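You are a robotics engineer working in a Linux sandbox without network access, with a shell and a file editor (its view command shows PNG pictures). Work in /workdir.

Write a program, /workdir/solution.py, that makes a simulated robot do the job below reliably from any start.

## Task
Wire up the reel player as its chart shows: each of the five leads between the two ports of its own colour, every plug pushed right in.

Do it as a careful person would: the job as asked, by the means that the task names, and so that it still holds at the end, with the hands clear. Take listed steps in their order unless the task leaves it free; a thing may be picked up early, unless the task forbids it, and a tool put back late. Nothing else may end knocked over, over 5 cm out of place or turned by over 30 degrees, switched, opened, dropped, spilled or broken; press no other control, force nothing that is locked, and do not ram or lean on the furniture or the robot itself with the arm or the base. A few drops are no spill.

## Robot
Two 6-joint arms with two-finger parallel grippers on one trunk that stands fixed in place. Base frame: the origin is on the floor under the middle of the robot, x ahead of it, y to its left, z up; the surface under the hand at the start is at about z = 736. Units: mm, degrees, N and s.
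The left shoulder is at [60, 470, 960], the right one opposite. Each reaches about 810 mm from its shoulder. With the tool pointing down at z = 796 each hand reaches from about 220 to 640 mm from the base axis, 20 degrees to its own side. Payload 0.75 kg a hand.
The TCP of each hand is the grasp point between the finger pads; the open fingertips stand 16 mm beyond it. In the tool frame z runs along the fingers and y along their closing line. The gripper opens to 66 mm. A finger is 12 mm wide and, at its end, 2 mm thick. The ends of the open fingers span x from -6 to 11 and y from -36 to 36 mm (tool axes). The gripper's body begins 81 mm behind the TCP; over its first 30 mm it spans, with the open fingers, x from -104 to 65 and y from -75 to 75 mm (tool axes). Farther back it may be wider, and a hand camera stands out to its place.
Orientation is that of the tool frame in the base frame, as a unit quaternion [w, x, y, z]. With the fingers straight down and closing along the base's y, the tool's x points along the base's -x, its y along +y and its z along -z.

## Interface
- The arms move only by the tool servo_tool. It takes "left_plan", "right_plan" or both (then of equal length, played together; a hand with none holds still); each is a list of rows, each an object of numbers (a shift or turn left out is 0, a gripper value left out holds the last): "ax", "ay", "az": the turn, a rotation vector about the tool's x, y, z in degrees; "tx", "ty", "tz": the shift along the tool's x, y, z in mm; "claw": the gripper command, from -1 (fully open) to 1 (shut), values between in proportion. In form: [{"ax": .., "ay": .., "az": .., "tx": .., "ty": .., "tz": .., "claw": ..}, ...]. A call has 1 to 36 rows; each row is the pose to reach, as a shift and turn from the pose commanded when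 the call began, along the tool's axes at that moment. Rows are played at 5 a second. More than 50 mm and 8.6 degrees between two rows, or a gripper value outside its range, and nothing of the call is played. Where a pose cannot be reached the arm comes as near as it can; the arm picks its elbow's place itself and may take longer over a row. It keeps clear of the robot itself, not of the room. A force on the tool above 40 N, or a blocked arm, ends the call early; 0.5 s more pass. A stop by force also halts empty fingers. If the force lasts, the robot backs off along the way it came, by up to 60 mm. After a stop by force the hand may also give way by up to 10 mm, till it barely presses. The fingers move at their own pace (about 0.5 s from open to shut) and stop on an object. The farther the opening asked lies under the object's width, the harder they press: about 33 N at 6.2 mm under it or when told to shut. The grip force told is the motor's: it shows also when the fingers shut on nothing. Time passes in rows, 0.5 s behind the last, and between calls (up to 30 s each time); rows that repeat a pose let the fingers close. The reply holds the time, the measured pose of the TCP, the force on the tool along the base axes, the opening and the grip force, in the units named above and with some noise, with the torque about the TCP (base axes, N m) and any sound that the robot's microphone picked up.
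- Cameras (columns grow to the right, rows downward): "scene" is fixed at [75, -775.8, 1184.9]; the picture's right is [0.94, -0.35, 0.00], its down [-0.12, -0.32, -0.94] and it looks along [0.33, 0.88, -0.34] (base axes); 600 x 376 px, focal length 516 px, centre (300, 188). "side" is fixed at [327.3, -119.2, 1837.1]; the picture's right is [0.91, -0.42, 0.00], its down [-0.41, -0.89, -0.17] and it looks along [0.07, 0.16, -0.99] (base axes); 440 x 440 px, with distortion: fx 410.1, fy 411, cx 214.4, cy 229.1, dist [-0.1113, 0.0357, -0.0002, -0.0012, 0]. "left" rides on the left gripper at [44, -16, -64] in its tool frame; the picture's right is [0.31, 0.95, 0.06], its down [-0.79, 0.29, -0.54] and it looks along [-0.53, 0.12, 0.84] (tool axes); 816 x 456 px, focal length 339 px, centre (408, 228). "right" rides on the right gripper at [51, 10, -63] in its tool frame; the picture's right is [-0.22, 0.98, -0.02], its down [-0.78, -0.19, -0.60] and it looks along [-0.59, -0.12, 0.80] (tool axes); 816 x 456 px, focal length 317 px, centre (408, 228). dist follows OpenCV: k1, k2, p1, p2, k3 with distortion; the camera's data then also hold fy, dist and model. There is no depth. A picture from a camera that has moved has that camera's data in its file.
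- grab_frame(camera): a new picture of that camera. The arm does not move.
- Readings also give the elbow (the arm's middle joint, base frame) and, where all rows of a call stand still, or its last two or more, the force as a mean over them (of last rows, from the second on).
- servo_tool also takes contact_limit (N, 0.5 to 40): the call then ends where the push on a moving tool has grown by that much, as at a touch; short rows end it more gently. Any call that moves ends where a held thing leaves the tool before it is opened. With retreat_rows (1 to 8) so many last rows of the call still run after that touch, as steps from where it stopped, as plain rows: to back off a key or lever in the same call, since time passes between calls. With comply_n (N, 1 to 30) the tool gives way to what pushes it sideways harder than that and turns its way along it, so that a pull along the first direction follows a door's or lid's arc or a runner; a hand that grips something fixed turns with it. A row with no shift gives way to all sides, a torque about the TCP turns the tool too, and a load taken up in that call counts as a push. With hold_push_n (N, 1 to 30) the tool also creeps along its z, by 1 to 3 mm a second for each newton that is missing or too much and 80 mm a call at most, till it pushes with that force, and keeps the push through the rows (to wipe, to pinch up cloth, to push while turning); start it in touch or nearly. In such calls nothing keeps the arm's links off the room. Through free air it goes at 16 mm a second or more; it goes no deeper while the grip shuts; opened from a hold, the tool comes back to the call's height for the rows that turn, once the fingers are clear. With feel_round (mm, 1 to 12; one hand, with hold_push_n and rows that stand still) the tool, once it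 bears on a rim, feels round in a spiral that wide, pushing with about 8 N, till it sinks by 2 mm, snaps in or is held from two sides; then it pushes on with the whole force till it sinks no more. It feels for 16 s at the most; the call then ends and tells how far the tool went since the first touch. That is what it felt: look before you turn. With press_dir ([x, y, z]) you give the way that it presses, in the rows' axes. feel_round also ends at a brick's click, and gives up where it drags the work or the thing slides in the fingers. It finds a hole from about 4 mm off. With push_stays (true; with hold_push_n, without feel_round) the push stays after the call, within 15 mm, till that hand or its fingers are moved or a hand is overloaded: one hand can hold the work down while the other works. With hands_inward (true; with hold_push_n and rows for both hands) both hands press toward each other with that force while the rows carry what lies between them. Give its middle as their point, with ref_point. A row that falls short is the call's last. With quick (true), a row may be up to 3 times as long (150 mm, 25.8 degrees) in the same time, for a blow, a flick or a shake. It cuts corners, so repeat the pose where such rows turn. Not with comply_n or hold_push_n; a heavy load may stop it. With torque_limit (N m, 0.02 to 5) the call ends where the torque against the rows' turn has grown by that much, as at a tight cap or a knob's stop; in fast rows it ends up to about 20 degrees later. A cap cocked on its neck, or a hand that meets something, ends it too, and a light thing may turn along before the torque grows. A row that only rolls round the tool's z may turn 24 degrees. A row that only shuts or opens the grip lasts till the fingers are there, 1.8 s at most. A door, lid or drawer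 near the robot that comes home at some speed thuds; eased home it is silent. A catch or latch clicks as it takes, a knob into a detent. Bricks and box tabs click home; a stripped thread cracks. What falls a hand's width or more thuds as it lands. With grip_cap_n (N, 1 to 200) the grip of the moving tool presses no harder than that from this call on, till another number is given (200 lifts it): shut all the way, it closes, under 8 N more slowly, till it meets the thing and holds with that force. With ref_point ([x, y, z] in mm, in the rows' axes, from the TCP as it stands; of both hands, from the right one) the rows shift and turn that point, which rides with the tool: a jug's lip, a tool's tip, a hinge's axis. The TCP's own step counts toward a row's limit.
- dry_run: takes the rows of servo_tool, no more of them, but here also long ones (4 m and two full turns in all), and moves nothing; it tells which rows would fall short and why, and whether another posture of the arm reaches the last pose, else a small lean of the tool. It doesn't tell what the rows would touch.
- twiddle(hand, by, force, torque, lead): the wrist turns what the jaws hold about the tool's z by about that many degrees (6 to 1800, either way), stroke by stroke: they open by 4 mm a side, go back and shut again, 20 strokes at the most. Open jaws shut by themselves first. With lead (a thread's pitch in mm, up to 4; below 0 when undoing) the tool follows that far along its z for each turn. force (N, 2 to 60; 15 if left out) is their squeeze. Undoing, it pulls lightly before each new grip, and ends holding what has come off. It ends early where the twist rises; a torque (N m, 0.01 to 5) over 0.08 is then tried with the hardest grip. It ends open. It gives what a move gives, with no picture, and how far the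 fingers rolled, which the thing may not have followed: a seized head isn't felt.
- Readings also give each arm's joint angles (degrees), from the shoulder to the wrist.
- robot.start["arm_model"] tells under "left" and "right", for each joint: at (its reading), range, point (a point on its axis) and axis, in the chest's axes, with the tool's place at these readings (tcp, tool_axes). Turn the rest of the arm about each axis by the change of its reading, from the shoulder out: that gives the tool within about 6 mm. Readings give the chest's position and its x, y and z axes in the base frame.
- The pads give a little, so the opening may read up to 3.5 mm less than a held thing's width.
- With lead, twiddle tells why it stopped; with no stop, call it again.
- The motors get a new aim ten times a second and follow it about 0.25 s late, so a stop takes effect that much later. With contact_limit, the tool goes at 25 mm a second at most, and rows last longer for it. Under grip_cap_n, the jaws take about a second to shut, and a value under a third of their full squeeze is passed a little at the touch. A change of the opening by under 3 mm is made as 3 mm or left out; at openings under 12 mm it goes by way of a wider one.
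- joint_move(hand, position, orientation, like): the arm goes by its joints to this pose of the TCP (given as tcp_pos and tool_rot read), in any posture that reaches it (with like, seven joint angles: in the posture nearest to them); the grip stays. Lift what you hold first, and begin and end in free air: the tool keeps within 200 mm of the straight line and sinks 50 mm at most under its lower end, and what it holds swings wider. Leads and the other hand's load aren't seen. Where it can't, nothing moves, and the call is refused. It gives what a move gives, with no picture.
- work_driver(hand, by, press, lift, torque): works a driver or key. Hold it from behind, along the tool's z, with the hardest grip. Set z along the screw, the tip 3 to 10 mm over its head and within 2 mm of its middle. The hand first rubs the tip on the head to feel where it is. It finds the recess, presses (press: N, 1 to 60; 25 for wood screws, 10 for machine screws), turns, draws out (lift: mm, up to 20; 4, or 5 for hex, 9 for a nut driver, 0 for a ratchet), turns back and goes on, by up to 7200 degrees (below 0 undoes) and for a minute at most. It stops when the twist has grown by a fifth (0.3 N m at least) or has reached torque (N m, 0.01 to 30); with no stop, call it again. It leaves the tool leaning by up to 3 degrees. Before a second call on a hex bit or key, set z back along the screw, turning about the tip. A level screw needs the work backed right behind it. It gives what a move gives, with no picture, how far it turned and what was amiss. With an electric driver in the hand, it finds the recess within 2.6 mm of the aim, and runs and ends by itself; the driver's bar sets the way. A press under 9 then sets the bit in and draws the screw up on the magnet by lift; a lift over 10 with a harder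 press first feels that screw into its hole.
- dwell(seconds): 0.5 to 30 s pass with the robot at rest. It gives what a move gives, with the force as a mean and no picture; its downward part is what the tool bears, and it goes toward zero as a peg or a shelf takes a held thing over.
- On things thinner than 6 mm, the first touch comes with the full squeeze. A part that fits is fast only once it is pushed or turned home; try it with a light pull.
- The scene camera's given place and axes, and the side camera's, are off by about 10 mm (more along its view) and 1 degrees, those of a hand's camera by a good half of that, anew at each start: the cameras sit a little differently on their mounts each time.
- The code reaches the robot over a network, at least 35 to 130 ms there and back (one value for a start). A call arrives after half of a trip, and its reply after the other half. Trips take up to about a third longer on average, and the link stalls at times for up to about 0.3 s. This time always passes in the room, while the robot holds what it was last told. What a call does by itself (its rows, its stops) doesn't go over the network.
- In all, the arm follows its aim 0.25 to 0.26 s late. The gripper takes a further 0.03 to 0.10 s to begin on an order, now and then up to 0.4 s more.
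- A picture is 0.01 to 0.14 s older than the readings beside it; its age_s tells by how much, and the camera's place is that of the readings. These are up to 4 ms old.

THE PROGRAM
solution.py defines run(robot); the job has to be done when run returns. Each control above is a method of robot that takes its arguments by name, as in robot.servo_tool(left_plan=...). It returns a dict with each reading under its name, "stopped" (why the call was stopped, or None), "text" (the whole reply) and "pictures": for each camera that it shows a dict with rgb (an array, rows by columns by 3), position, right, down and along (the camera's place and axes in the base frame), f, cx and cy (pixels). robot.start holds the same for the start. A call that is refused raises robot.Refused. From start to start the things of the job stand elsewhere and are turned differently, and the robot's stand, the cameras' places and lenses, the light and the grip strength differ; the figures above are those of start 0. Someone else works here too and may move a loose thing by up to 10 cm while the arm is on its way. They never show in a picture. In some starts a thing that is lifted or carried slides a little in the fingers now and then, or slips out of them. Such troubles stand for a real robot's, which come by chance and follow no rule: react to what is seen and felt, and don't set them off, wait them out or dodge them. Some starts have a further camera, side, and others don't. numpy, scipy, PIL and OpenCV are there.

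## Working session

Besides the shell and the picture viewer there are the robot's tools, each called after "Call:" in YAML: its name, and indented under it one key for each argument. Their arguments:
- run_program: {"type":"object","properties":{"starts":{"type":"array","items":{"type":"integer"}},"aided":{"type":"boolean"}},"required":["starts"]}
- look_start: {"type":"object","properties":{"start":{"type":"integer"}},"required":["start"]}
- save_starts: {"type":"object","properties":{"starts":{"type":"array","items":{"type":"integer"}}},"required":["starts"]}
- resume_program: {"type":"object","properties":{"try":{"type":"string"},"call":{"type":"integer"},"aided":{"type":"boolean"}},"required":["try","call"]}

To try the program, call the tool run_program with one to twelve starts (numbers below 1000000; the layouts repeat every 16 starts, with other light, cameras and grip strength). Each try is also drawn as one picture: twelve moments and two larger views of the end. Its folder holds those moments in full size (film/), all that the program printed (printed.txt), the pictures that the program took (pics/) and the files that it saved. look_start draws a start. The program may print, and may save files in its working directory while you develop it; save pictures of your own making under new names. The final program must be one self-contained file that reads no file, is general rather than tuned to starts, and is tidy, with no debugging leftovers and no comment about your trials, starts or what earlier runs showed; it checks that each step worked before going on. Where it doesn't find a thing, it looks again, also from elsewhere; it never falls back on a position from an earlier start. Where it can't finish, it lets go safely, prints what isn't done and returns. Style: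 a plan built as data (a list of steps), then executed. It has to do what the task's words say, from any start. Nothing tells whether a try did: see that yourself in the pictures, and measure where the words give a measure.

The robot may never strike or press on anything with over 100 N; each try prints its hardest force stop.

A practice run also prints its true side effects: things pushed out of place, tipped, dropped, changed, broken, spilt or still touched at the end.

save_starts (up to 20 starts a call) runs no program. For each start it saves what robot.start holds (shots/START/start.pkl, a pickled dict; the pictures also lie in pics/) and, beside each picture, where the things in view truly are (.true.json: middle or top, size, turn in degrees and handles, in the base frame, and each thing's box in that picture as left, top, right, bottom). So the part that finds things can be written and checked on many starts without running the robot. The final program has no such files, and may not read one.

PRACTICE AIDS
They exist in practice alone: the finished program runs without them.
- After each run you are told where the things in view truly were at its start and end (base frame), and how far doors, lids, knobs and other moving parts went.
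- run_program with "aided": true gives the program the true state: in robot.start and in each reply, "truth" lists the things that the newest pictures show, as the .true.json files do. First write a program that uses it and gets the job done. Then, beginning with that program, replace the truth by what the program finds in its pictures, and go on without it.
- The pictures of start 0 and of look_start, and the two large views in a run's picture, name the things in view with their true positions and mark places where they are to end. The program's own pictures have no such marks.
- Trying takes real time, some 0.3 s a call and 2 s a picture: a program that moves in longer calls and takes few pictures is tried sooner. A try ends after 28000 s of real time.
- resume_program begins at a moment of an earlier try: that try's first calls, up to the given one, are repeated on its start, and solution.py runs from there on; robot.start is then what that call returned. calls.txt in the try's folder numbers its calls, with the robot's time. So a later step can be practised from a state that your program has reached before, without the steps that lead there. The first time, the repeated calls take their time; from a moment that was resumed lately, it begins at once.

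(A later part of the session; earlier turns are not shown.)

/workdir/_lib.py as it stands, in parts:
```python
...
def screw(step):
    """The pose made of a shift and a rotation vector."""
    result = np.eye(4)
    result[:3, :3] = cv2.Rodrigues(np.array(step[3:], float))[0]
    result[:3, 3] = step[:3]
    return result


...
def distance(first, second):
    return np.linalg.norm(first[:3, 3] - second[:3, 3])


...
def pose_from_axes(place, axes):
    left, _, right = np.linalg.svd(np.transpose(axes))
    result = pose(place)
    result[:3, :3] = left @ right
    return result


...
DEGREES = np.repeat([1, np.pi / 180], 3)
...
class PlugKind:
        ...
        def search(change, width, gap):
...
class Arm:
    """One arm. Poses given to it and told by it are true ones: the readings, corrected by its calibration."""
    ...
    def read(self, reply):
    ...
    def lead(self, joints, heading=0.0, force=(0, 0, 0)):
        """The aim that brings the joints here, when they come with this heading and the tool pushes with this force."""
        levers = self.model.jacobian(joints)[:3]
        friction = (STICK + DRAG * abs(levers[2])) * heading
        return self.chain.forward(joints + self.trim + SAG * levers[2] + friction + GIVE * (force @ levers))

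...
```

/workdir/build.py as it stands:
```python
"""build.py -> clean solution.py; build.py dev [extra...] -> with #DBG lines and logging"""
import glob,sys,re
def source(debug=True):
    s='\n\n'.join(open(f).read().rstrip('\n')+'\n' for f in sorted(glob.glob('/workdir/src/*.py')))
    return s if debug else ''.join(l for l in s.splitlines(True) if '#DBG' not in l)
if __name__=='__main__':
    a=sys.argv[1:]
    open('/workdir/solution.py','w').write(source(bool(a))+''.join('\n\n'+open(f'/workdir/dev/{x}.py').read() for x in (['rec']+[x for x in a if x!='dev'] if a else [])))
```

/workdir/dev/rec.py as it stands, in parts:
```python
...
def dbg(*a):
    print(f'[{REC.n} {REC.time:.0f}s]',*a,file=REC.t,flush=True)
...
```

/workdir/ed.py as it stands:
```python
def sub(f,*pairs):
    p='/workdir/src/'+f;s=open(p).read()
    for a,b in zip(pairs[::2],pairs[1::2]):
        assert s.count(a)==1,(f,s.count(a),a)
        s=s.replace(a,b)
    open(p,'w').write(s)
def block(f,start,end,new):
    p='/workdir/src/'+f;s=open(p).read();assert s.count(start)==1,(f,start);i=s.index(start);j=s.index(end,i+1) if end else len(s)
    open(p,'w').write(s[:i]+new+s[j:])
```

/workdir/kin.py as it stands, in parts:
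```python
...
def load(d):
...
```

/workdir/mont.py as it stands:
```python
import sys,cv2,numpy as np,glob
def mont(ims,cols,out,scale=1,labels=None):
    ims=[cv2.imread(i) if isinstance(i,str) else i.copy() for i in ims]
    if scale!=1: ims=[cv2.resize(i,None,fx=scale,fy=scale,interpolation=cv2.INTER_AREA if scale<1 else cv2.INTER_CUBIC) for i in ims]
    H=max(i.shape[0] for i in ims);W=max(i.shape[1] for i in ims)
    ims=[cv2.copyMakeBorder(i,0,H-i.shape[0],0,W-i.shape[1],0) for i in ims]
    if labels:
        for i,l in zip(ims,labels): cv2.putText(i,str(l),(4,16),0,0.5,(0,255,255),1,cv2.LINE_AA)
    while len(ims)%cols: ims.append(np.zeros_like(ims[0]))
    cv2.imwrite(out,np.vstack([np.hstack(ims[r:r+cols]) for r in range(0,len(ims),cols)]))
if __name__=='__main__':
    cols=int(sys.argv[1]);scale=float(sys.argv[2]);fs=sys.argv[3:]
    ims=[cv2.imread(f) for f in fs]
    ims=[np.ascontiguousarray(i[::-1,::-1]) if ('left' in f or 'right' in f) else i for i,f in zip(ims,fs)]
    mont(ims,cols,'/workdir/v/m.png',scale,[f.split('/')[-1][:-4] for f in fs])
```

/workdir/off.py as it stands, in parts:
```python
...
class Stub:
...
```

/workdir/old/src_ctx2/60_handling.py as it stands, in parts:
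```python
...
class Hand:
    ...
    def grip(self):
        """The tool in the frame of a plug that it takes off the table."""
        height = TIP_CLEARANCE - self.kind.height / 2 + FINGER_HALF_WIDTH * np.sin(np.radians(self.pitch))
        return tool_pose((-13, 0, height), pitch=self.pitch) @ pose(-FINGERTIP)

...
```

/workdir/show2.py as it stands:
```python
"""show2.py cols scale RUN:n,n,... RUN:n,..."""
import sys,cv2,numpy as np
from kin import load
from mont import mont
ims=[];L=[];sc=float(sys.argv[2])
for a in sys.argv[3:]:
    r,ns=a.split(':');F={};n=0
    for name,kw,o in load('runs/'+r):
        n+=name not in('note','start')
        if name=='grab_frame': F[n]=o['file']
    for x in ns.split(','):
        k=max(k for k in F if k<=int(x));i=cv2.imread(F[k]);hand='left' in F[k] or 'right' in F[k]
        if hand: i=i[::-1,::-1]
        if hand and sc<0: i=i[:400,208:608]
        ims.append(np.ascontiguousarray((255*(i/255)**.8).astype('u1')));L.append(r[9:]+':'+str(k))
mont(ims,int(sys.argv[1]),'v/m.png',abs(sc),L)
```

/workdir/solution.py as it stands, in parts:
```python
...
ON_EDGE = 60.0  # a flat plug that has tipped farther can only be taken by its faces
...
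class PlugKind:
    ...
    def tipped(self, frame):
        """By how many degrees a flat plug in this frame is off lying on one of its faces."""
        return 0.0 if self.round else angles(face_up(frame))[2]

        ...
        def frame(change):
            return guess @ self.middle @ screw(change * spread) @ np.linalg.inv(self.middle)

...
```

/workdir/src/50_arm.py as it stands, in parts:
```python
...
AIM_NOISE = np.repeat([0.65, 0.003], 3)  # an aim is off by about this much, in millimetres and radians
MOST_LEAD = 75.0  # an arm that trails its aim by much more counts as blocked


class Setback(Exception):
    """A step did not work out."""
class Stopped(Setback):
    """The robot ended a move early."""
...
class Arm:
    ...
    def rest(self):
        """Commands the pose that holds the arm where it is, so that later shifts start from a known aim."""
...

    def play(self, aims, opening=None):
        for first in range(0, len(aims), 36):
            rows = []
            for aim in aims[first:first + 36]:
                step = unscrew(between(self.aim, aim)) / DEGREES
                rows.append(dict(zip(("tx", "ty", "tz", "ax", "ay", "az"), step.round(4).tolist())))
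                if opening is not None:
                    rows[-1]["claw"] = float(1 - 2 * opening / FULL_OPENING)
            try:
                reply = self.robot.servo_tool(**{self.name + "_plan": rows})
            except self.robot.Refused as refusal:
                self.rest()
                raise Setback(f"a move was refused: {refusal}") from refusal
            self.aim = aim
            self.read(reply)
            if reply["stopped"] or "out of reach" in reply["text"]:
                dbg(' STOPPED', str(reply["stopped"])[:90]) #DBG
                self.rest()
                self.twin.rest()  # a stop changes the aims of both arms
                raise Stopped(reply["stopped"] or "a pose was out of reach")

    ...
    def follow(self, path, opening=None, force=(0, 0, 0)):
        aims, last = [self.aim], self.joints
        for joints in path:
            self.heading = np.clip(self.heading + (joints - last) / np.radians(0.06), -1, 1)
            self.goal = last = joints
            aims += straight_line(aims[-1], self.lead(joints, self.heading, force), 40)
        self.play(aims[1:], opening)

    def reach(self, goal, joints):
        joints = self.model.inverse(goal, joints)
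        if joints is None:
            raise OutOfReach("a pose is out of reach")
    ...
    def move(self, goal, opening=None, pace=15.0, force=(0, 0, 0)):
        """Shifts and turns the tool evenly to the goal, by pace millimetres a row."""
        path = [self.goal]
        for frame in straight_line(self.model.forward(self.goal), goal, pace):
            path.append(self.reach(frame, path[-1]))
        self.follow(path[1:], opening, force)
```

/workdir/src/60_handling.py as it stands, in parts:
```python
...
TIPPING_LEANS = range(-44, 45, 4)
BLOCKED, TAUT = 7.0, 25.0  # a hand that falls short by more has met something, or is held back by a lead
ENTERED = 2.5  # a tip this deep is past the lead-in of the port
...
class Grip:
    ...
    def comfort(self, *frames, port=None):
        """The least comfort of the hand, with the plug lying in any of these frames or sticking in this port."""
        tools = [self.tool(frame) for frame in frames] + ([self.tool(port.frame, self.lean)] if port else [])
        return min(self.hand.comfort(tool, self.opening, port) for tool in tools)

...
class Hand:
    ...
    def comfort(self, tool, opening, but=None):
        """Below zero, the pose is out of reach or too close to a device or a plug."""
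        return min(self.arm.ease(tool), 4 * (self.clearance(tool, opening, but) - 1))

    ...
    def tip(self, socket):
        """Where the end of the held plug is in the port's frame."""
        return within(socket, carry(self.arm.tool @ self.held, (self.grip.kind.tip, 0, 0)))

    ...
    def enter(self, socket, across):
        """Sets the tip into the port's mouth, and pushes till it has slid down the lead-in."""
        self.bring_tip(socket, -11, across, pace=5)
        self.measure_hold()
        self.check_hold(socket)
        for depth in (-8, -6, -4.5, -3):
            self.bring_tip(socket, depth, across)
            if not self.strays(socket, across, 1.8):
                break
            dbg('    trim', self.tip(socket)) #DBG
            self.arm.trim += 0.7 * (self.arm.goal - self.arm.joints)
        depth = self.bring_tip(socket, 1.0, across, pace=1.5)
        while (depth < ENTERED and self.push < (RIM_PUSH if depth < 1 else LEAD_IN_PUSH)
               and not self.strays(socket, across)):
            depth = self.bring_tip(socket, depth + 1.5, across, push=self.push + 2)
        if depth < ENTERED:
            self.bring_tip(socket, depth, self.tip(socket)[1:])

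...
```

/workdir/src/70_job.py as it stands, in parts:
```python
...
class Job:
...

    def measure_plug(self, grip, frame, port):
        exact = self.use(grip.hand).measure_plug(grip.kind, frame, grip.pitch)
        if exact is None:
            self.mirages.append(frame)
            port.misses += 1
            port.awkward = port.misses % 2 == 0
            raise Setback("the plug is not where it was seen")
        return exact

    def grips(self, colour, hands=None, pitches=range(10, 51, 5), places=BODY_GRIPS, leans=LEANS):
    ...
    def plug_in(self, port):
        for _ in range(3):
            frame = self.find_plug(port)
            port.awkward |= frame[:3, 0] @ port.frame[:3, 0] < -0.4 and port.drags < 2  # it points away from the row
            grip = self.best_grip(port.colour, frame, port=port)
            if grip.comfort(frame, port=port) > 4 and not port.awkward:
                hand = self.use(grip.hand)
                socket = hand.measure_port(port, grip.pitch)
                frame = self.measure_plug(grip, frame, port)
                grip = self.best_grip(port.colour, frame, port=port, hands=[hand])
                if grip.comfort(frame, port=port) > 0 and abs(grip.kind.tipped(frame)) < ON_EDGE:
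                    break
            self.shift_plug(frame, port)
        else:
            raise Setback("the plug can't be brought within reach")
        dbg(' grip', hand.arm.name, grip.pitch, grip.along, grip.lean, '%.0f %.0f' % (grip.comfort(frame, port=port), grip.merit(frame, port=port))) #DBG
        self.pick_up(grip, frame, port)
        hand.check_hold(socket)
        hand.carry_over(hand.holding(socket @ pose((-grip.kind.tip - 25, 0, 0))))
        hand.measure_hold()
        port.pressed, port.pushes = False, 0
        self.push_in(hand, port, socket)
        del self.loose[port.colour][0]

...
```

```bash
cd /workdir && ./lg 029_start96 930 945; ./lq 029_start106 895 930; ./lq 029_start106 1021 1190 | grep -v second; python3 show2.py 3 0.58 029_start106:905,935,946,1025 029_start100:593,625 029_start96:885,930,962
```

```text
[930 1217s]  held [-0.4 -1.5 1.4 -0.9 -1.4 -29.8] 0.80 0.81 
[939 1229s]     miss 13 [8.0 12.0 -6.0]
[940 1231s]     miss 23 [8.0 13.0 -5.0]
[941 1232s]     miss 33 [8.0 16.0 -6.0]
[943 1242s] SETBACK the lead is caught
[897]  spot (-126 -61 -27 | 0.87 0.90)
[900]  second 0.87 0.80 0.79 [-126.0 -59.6 1.1 -24.6 -7.3 11.6]
[918]  lies [-127.4 -60.1 4.6 -27.2 -1.0 0.7]
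[918]  grip right 35 -13 0 18 -1
[930]  shut 15.7 -0.2 [-2.0 0.0 -1.8 0.0 -1.9 0.0]
[1021] SETBACK the plug does not go into the port
[1034] STEP 7 plug the blue lead
[1037]  spot (-71 -144 -29 | 0.79 0.76)
[1058]  lies [-70.3 -143.5 4.3 -28.7 -4.7 -0.2]
[1058]  grip right 35 -13 0 18 -1
[1067] SETBACK something keeps the fingers from the plug
[1070] STEP 7 plug the blue lead
[1074]  spot (-70 -142 -31 | 0.86 0.91)
[1086]  RELAY drag right -10 [-69.7 -142.1] [-109.5 -118.3 2.6 146.6] [-156.1 -89.1]
[1095]  shut 2.1 -13.8 [-0.7 0.0 -2.6 -0.0 0.0 -0.0]
[1107]  spot (-118 -122 -46 | 0.92 1.00)
[1128]  lies [-120.4 -121.9 10.7 -47.0 1.5 7.8]
[1128]  grip right 35 -13 0 18 -1
[1138]  shut 15.4 -0.5 [-0.3 0.0 0.3 0.0 -0.1 0.0]
[1143]  held [0.9 0.0 -0.5 0.4 -1.3 2.0] 0.73 0.77 
[1152]  held [-0.7 0.0 -0.1 -0.1 -1.2 1.9] 0.79 0.80 
[1155]  held [-1.0 0.2 0.6 0.1 0.1 1.8] 0.90 0.90 
[1170]  PRESS blue right 35 push 24.0 [-0.2 -0.6 -0.3] True
[1180] STEP 0 plug the white lea
[1189] STEP 1 plug the yellow le
```

View /workdir/v/m.png

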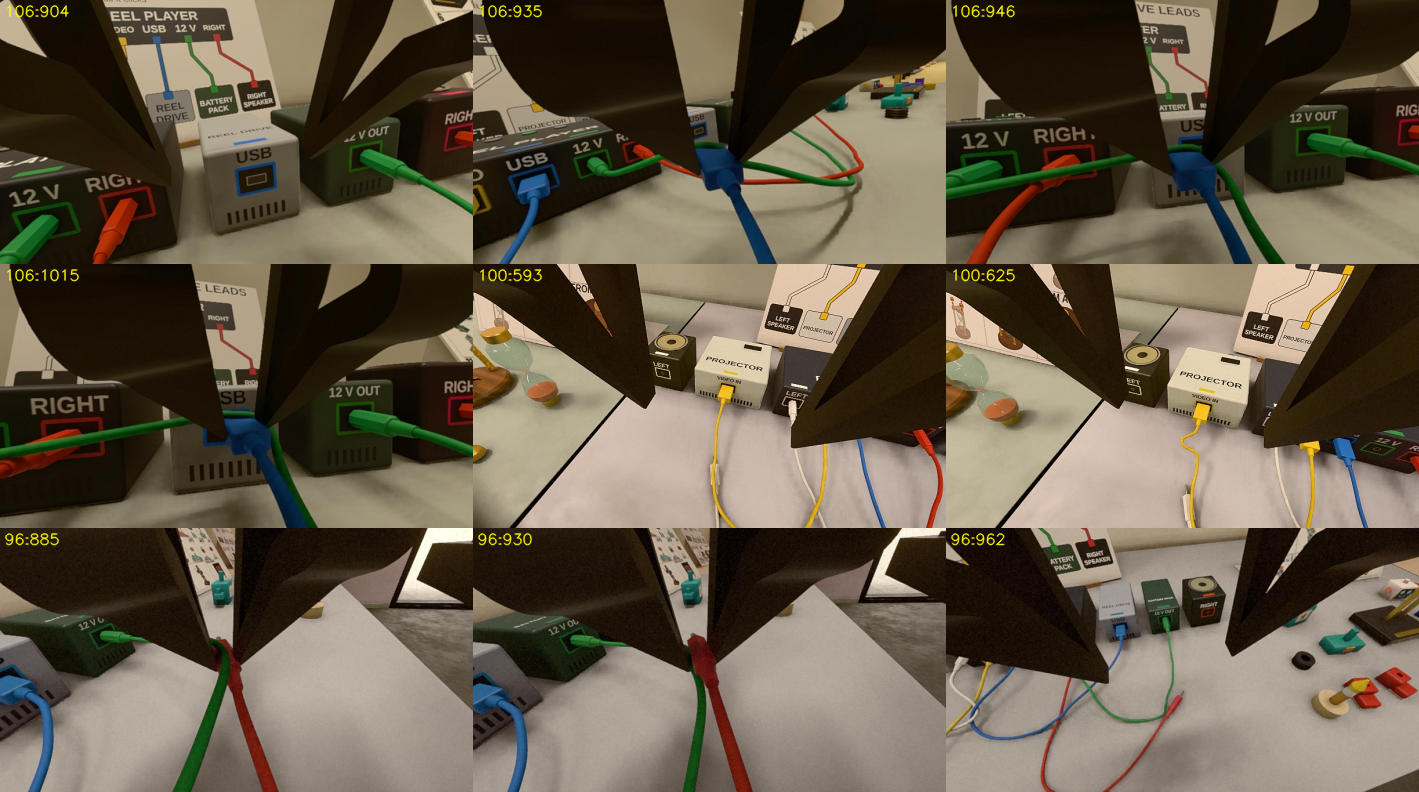

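```bash
cd /workdir && cat > d35.py <<'E'
import glob,re,numpy as np,collections
H=collections.Counter();T=collections.Counter()
for d in sorted(glob.glob('runs/02[12349]_*')):
    ms=[];tr=[]
    for l in open(d+'/dbg.txt'):
        if ' miss ' in l: ms.append(int(l.split('miss')[1].split()[0]))
        elif ' trim ' in l: tr.append(round(np.hypot(*map(float,l.split('trim [')[1][:-2].split()[1:]))))
        elif re.search('PRESS|SETBACK|STEP|spot',l):
            if ms: H[max(ms)]+=1
            if tr: T[max(tr)]+=1
            if max(ms+[0])>10 or max(tr+[0])>5: print(d[5:],ms[-5:],tr[:6],l[:60].strip())
            ms=[];tr=[]
print(sorted(H.items()),sorted(T.items()))
E
python3 d35.py
```

```text
023_start57 [19, 20, 22, 20, 11] [] [804 1028s]  spot (-155 76 -28 | 0.91 1.00)
024_start17600 [8, 10, 19, 29] [] [863 1126s] SETBACK the lead is caught
024_start17600 [10, 16, 25, 30] [] [879 1158s] STEP 9 plug the red lead
024_start8008 [14, 26] [] [935 1158s] SETBACK the lead is caught
024_start8008 [8, 17, 21, 22] [] [951 1181s] STEP 9 plug the red lead
029_start104 [] [31, 9, 4, 2] [815 1108s] STEP 8 plug the green lea
029_start106 [10, 21, 23] [16, 15, 14, 13, 6, 5] [1021 1233s] SETBACK the plug does not go into the port
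029_start96 [13, 23, 33] [] [943 1242s] SETBACK the lead is caught
029_start96 [13, 10, 8] [] [959 1265s] STEP 9 plug the red lead
[(6, 1), (13, 1), (22, 2), (23, 1), (26, 1), (29, 1), (30, 1), (33, 1)] [(2, 46), (3, 13), (4, 3), (5, 1), (16, 1), (31, 1)]
```

```bash
cd /workdir && ./lg 029_start104 762 815 | cut -c1-130; python3 - <<'E'
from kin import load
n=0
for name,kw,o in load('runs/029_start104'):
    n+=name not in('note','start')
    if 770<n<800 and name!='note' and (o.get('stopped') or name=='joint_move'): print(n,name,kw.get('hand'),o.get('stopped'),o['text'][:200])
E
```

```text
[767 1058s]  held [-2.6 0.1 0.1 0.2 0.7 -2.0] 0.87 0.88 
[770 1062s]  held [-2.6 0.2 0.1 0.1 0.1 -0.6] 0.87 0.86 
[772 1065s]     0.0 [-0.4 -0.2 0.0] [-0.4 -0.4] [ -9 -13   4] 
[773 1066s]     2.0 [0.3 0.0 0.0] [-0.1 -0.2] [-1  3  6] 
[774 1067s]     4.0 [1.5 -0.4 0.3] [-0.0 -0.1] [-15 -13   5] 
[775 1068s]     6.0 [1.8 -0.6 0.4] [0.0 0.0] [-15 -12   4] 
[776 1068s]     8.0 [2.0 -0.6 0.5] [0.1 -0.1] [-17 -13   3] 
[777 1069s]     10.0 [2.0 -0.9 0.4] [-0.1 -0.1] [-14  -7   2] 
[778 1070s]     12.0 [3.2 -0.9 0.3] [-0.2 -0.1] [-15  -6   3] 
[779 1071s]     12.0 [3.3 -1.0 0.3] [0.3 -0.1] [-23 -13   2] 
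[780 1072s]     15.0 [3.7 -1.4 0.4] [0.1 -0.1] [-25 -13   3] 
[781 1073s]     18.0 [4.6 -1.4 0.6] [-0.1 -0.3] [-29 -15   3] 
[782 1074s]     19.0 [7.6 -1.6 0.7] [-0.5 -0.0] [-25 -11   3] click
[783 1074s]     22.0 [9.1 -1.5 0.7] [-0.1 -0.1] [-33 -20   2] click
[784 1075s]     25.0 [9.1 -1.4 0.8] [-0.2 -0.2] [-34 -21   1] click
[784 1075s]  PRESS green right 30 push 25.0 [0.2 -1.4 0.8] True
[785 1077s]     0.0 [-55.3 29.2 -18.3] [4.4 -3.4] [-4 -3  3] click
[788 1080s]  held [-1.5 -0.1 0.1 -0.6 1.3 -2.9] 0.65 0.68 
[789 1081s]     trim [-66.4 25.7 -17.6]
[790 1082s]     trim [-21.1 2.8 -8.5]
[791 1083s]     trim [-8.7 3.6 0.8]
[792 1084s]     0.0 [-5.7 2.1 -0.8] [0.2 -0.0] [ -7 -11   3] 
[792 1084s]     trim [-5.7 2.1 -0.8]
[793 1086s]     0.0 [-0.1 -0.7 -1.1] [-0.1 -0.2] [ -8 -11   3] 
[794 1086s]     2.0 [0.9 -0.5 -1.1] [-0.2 -0.2] [-10 -14   3] 
[795 1087s]     4.0 [1.4 -0.5 -1.0] [-0.1 -0.2] [-12 -15   3] 
[796 1088s]     6.0 [2.3 -0.2 -0.9] [-0.2 -0.1] [-10 -12   2] 
[797 1089s]     8.0 [2.7 -0.3 -0.8] [-0.4 -0.1] [-16 -20   1] 
[798 1090s]     8.0 [4.0 -0.6 -0.7] [-0.7 0.0] [-10  -7   3] 
[799 1091s]     9.0 [3.8 -0.5 -0.8] [-0.6 -0.1] [-16 -18   2] 
[800 1092s]     12.0 [3.9 -0.6 -0.7] [-0.8 -0.1] [-15 -14  -2] 
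[801 1092s]     15.0 [4.8 -0.3 -0.7] [-1.0 -0.1] [-16 -16   0] 
[802 1093s]     16.0 [4.8 -0.4 -0.7] [-1.0 -0.1] [-19 -19   1] 
[803 1094s]     19.0 [4.7 -0.4 -0.6] [-1.0 -0.1] [-24 -26   0] 
[804 1095s]  STOPPED stopped in row 1 (right hand): the force on the tool passed its limit at 40 N (the reading
[815 1108s]  seated green right [-0.2 0.0 0.4 -1.2 1.6 5.3] 0.72 1.00 [-0.2 0.2 0.1]
[815 1108s] STEP 8 plug the green lea
```

```bash
cd /workdir && python3 - <<'E'
from kin import load
import glob,re,collections
n=0
for name,kw,o in load('runs/029_start104'):
    n+=name not in('note','start')
    if n in(784,785) and name!='note': print(n,name,{k:[list(map(lambda x:round(x,1),r.values())) for r in v] for k,v in kw.items()},o.get('stopped'),[l for l in o['text'].split('\n') if not re.match('left_|chest',l)])
C=collections.Counter()
for d in glob.glob('runs/02[2-9]_*'):
    for name,kw,o in load(d):
        if name=='servo_tool' and not o.get('stopped'):
            for l in o['text'].split('\n'):
                if not re.match('left_|chest|right_|time',l): C[re.sub(r'[\d.]+','#',l)[:200]]+=1
for k,v in C.most_common(): print(v,k)
E
```

```text
784 servo_tool {'right_plan': [[-3.3, 8.2, -4.1, -1.4, -0.6, -0.2]]} None ['time_s: 1075.4', 'right_tcp_pos: [503.1, -57.1, 792.1]', 'right_tool_rot: [0.266, 0.054, 0.962, 0.023]', 'right_ft_force: [-35.0, -18.7, 1.1]', 'right_wrist_torque: [-0.36, 0.14, -0.1]', 'right_width: 10.9', 'right_gripper_force: 33.1', 'right_joint angles: [50.3, 50.3, 0.0, 68.2, -33.2, 45.0, 77.1]', 'right_elbow: [232.0, -263.0, 1106.2]', "right joints allow a turn about the tool's z of: [90.0, -250.0]", 'stops so far: 1, the hardest at 40 N']
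785 servo_tool {'right_plan': [[32.6, 9.1, -2.9, 0.3, 2.1, -2.1], [65.3, 18.2, -5.8, 0.6, 4.2, -4.2]]} None ['time_s: 1077.1', 'right_tcp_pos: [440.3, -24.9, 773.0]', 'right_tool_rot: [0.238, 0.012, 0.971, 0.017]', 'right_ft_force: [-4.2, -2.9, 3.4]', 'right_wrist_torque: [0.14, -0.17, 0.15]', 'right_width: 10.9', 'right_gripper_force: 32.8', 'right_joint angles: [56.8, 50.4, 0.0, 70.9, -31.2, 45.9, 77.6]', 'right_elbow: [207.1, -244.8, 1105.9]', "right joints allow a turn about the tool's z of: [90.0, -250.0]", 'heard: pop', 'stops so far: 1, the hardest at 40 N']
24940 stops so far: #, the hardest at # N
18286 right joints allow a turn about the tool's z of: [#, -#]
16718 left joints allow a turn about the tool's z of: [#, -#]
484 heard: snap
7 right joints allow a turn about the tool's z of: [#, #]
4 heard: pop
3 left joints allow a turn about the tool's z of: [#, #]
1 left hand out of reach, approached as far as the arm can: row # (row #: joint # at its end (# is at the shoulder); short by # mm and # degrees)
1 right hand out of reach, approached as far as the arm can: row # (row #: the arm would meet the robot's body; short by # mm and # degrees)
```

```bash
cd /workdir && cat > d36.py <<'E'
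from off import *
R=[]
for d in sorted(glob.glob('runs/02[1-49]_*')):
    L=load(d);st=L[0][2];A={h:Arm(Stub(st),h) for h in('left','right')};n=0;last=None
    for name,kw,o in L:
        if name in('note','start'): continue
        n+=1
        if name=='joint_move':
            w,x,y,z=kw['orientation'];A[kw['hand']].aim=pose_from_axes(kw['position'],Rotation.from_quat([x,y,z,w]).as_matrix().T)
        for h,a in A.items():
            if h+'_plan' in kw:
                r=kw[h+'_plan'][-1];a.aim=a.aim@screw(np.array([r.get(k,0) for k in("tx","ty","tz","ax","ay","az")])*DEGREES)
                R.append((np.linalg.norm(a.aim[:3,3]-o[h+'_tcp_pos']),np.linalg.norm(o[h+'_ft_force']),d[5:],n,str(o['stopped'])[27:50]))
                if 'pop' in o['text']: print('pop',d,n)
for k in(0,1):
    for r in sorted([r for r in R if not r[4]],key=lambda r:-r[k])[:12]: print('%.1f %.1f'%r[:2],*r[2:])
    print()
print([r for r in R if r[2]=='029_start104' and r[3] in(783,784)])
print(sorted(round(r[0]) for r in R if 'bl' in r[4] or 'arm' in r[4]), sum(r[1]>36 and not r[4] for r in R), sum(r[0]>70 and not r[4] for r in R))
E
OPENBLAS_NUM_THREADS=1 python3 d36.py
```

```text
pop runs/029_start104 785
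96.7 35.5 029_start104 803 
92.4 27.4 029_start104 802 
90.3 22.9 029_start104 801 
86.5 20.3 029_start104 800 
84.6 19.5 021_start21 151 
83.3 14.5 029_start102 743 
82.8 24.4 029_start104 799 
82.1 20.3 022_start35 859 
82.0 25.6 029_start104 797 
81.5 7.4 029_start104 790 
81.4 12.5 029_start104 798 
80.7 18.4 023_start62 201 

55.3 40.4 021_start20 975 
72.2 40.4 024_start19202 359 
72.6 40.3 023_start53 901 
54.0 40.3 024_start11210 1058 
72.3 40.3 024_start6407 831 
72.4 40.0 024_start14413 495 
73.5 40.0 029_start105 600 
74.5 40.0 024_start12811 284 
73.6 39.9 029_start105 272 
70.7 39.9 023_start52 638 
52.2 39.7 023_start35 796 
72.4 39.7 029_start104 784 

[(np.float64(71.92560198441112), np.float64(38.59663197741482), '029_start104', 783, ''), (np.float64(72.41908756330044), np.float64(39.69760698077405), '029_start104', 784, '')]
[75, 75, 82, 83, 84, 85] 201 797
```

```bash
cd /workdir && cat > d37.py <<'E'
from off import *
R=[]
for d in sorted(glob.glob('runs/02[49]_*')):
    L=load(d);st=L[0][2];A={h:Arm(Stub(st),h) for h in('left','right')};n=0;last=None
    for name,kw,o in L:
        if name in('note','start'): continue
        n+=1
        if name=='joint_move':
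            w,x,y,z=kw['orientation'];A[kw['hand']].aim=pose_from_axes(kw['position'],Rotation.from_quat([x,y,z,w]).as_matrix().T)
        for h,a in A.items():
            if h+'_plan' in kw:
                r=kw[h+'_plan'][-1];a.aim=a.aim@screw(np.array([r.get(k,0) for k in("tx","ty","tz","ax","ay","az")])*DEGREES)
                if len(kw[h+'_plan'])>3 and not o['stopped']:
                    a.read(o);R.append((round(distance(a.aim,a.lead(a.joints))),d[5:],n))
print(len(R),np.percentile([r[0] for r in R],[50,90,99,99.9]));print(sorted(R)[-14:])
E
OPENBLAS_NUM_THREADS=1 python3 d37.py
```

```text
9529 [ 6.  9. 13. 29.]
[(25, '029_start106', 213), (27, '024_start17600', 1010), (28, '024_start8008', 934), (29, '024_start14413', 758), (29, '024_start17600', 872), (30, '024_start17600', 861), (34, '029_start96', 941), (46, '029_start106', 952), (52, '029_start106', 956), (60, '029_start106', 987), (62, '029_start106', 998), (63, '029_start106', 976), (64, '029_start106', 966), (67, '029_start104', 786)]
```

```bash
cd /workdir && cat > e.py <<'E'
from ed import *
sub('50_arm.py',
'''counts as blocked
''','''counts as blocked
FAR_OFF = 35.0  # an arm that misses its goal by more has given way to an overload
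''',
'''                self.rest()
                self.twin.rest()  # a stop changes the aims of both arms
                raise Stopped(reply["stopped"] or "a pose was out of reach")
''','''                self.halt(reply["stopped"] or "a pose was out of reach")
''',
'''    def play(self''','''    def halt(self, reason):
        """Gives up a move. A stop changes the aims of both arms, so both are set anew."""
        self.rest()
        self.twin.rest()
        raise Stopped(reason)

    def play(self''',
'''        self.play(aims[1:], opening)
''','''        self.play(aims[1:], opening)
        if self.miss > FAR_OFF:
            dbg(' STOPPED far off', self.miss) #DBG
            self.halt("the arm is far off its aim")
''')
sub('60_handling.py','7.0, 25.0  # a hand','7.0, 17.0  # a hand',
'''            dbg('    trim', self.tip(socket)) #DBG
''','''            dbg('    trim', self.tip(socket)) #DBG
            if self.arm.miss > TAUT:
                raise Setback("the lead is caught")
''')
sub('70_job.py',
'''            port.awkward |= frame[:3, 0] @ port.frame[:3, 0] < -0.4 and port.drags < 2  # it points away from the row
''','',
'''    def measure_plug(self, grip, frame, port):
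''','''    def measure_plug(self, grip, frame, port):
        """A close look at a loose plug. One that points away from the row may be hooked round another lead."""
''',
'''            raise Setback("the plug is not where it was seen")
''','''            raise Setback("the plug is not where it was seen")
        port.awkward = exact[:3, 0] @ port.frame[:3, 0] < -0.4 and port.drags < 2
''',
'''                if grip.comfort(frame, port=port) > 0 and abs(grip.kind.tipped(frame)) < ON_EDGE:
''','''                if grip.comfort(frame, port=port) > 0 and abs(grip.kind.tipped(frame)) < ON_EDGE and not port.awkward:
''')
E
python3 e.py; python3 build.py && python3 names.py solution.py; python3 build.py dev; sed -i 's/SETBACK|STOPPED|RELAY|False/SETBACK|STOPPED|RELAY/; s/cut -c1-75/grep -vE "STOPPED r[0-9]+ . 40N" | cut -c1-60/' sm;  ./lq 029_start105 780 900 | grep -v second
```

```text
undefined set()
unused {'run'}
attrs set only set()
long []
[780] STEP 4 plug the blue lead
[784]  spot (-107 98 -147 | 0.85 1.00)
[796]  RELAY drag left 20 [-113.5 93.7] [-84.1 112.9 14.0 25.2] [-75.0 139.6]
[802]  shut 11.5 -5.5 [-1.1 0.0 -1.0 -0.0 -0.3 0.3]
[814]  spot (-109 99 -144 | 0.88 1.00)
[826]  RELAY drag left 20 [-109.3 99.1] [-79.3 121.8 29.9 56.4] [-75.0 84.1]
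[832]  shut 2.2 -14.8 [-0.3 0.0 1.0 0.0 -0.1 -0.0]
[845]  spot (-96 162 128 | 0.62 1.00)
[848]  spot (-95 161 127 | 0.68 1.00)
[851]  spot (-95 161 127 | 0.68 1.00)
[854]  spot (-93 158 131 | 0.72 1.00)
[875]  lies [-93.5 158.2 4.9 104.8 -34.2 2.4]
[875]  grip left 35 -13 0 29 -9
[885]  shut 16.6 -0.4 [-2.5 0.0 0.4 0.0 0.0 0.0]
[890]  held [-2.5 0.3 -0.1 -0.0 -1.0 0.2] 0.90 0.90 
```

```bash
cd /workdir && python3 build.py dev && python3 names.py solution.py; wc -l solution.py; ls
```

```text
undefined set()
unused {'__getattr__', 'run'}
attrs set only set()
__init__ {'REC'}
long [(1343, 158), (1408, 153), (1429, 201), (1469, 165), (1620, 147), (1687, 126), (1767, 152), (1786, 140), (1814, 153), (1843, 171), (1952, 199), (1985, 162), (1999, 136)]
1999 solution.py
_lib.py
b3.py
base.py
build.py
c1.py
c10.py
c11.py
c12.py
c13.py
c14.py
c15.py
c2.py
c3.py
c4.py
c5.py
c6.py
c7.py
c8.py
c9.py
d1.py
d10.py
d11.py
d12.py
d13.py
d14.py
d15.py
d16.py
d17.py
d18.py
d19.py
d2.py
d20.py
d21.py
d22.py
d23.py
d24.py
d25.py
d26.py
d27.py
d28.py
d29.py
d3.py
d30.py
d31.py
d32.py
d33.py
d34.py
d35.py
d36.py
d37.py
d4.py
d5.py
d6.py
d7.py
d8.py
d9.py
dev
e.py
ed.py
fing.pkl
gaps.py
kin.py
lg
lq
mkres.py
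mont.py
names.py
off.py
old
pics
plot.py
runs
shots
show.py
show2.py
slides.py
sm
solution.py
src
start0
tx.py
v
```

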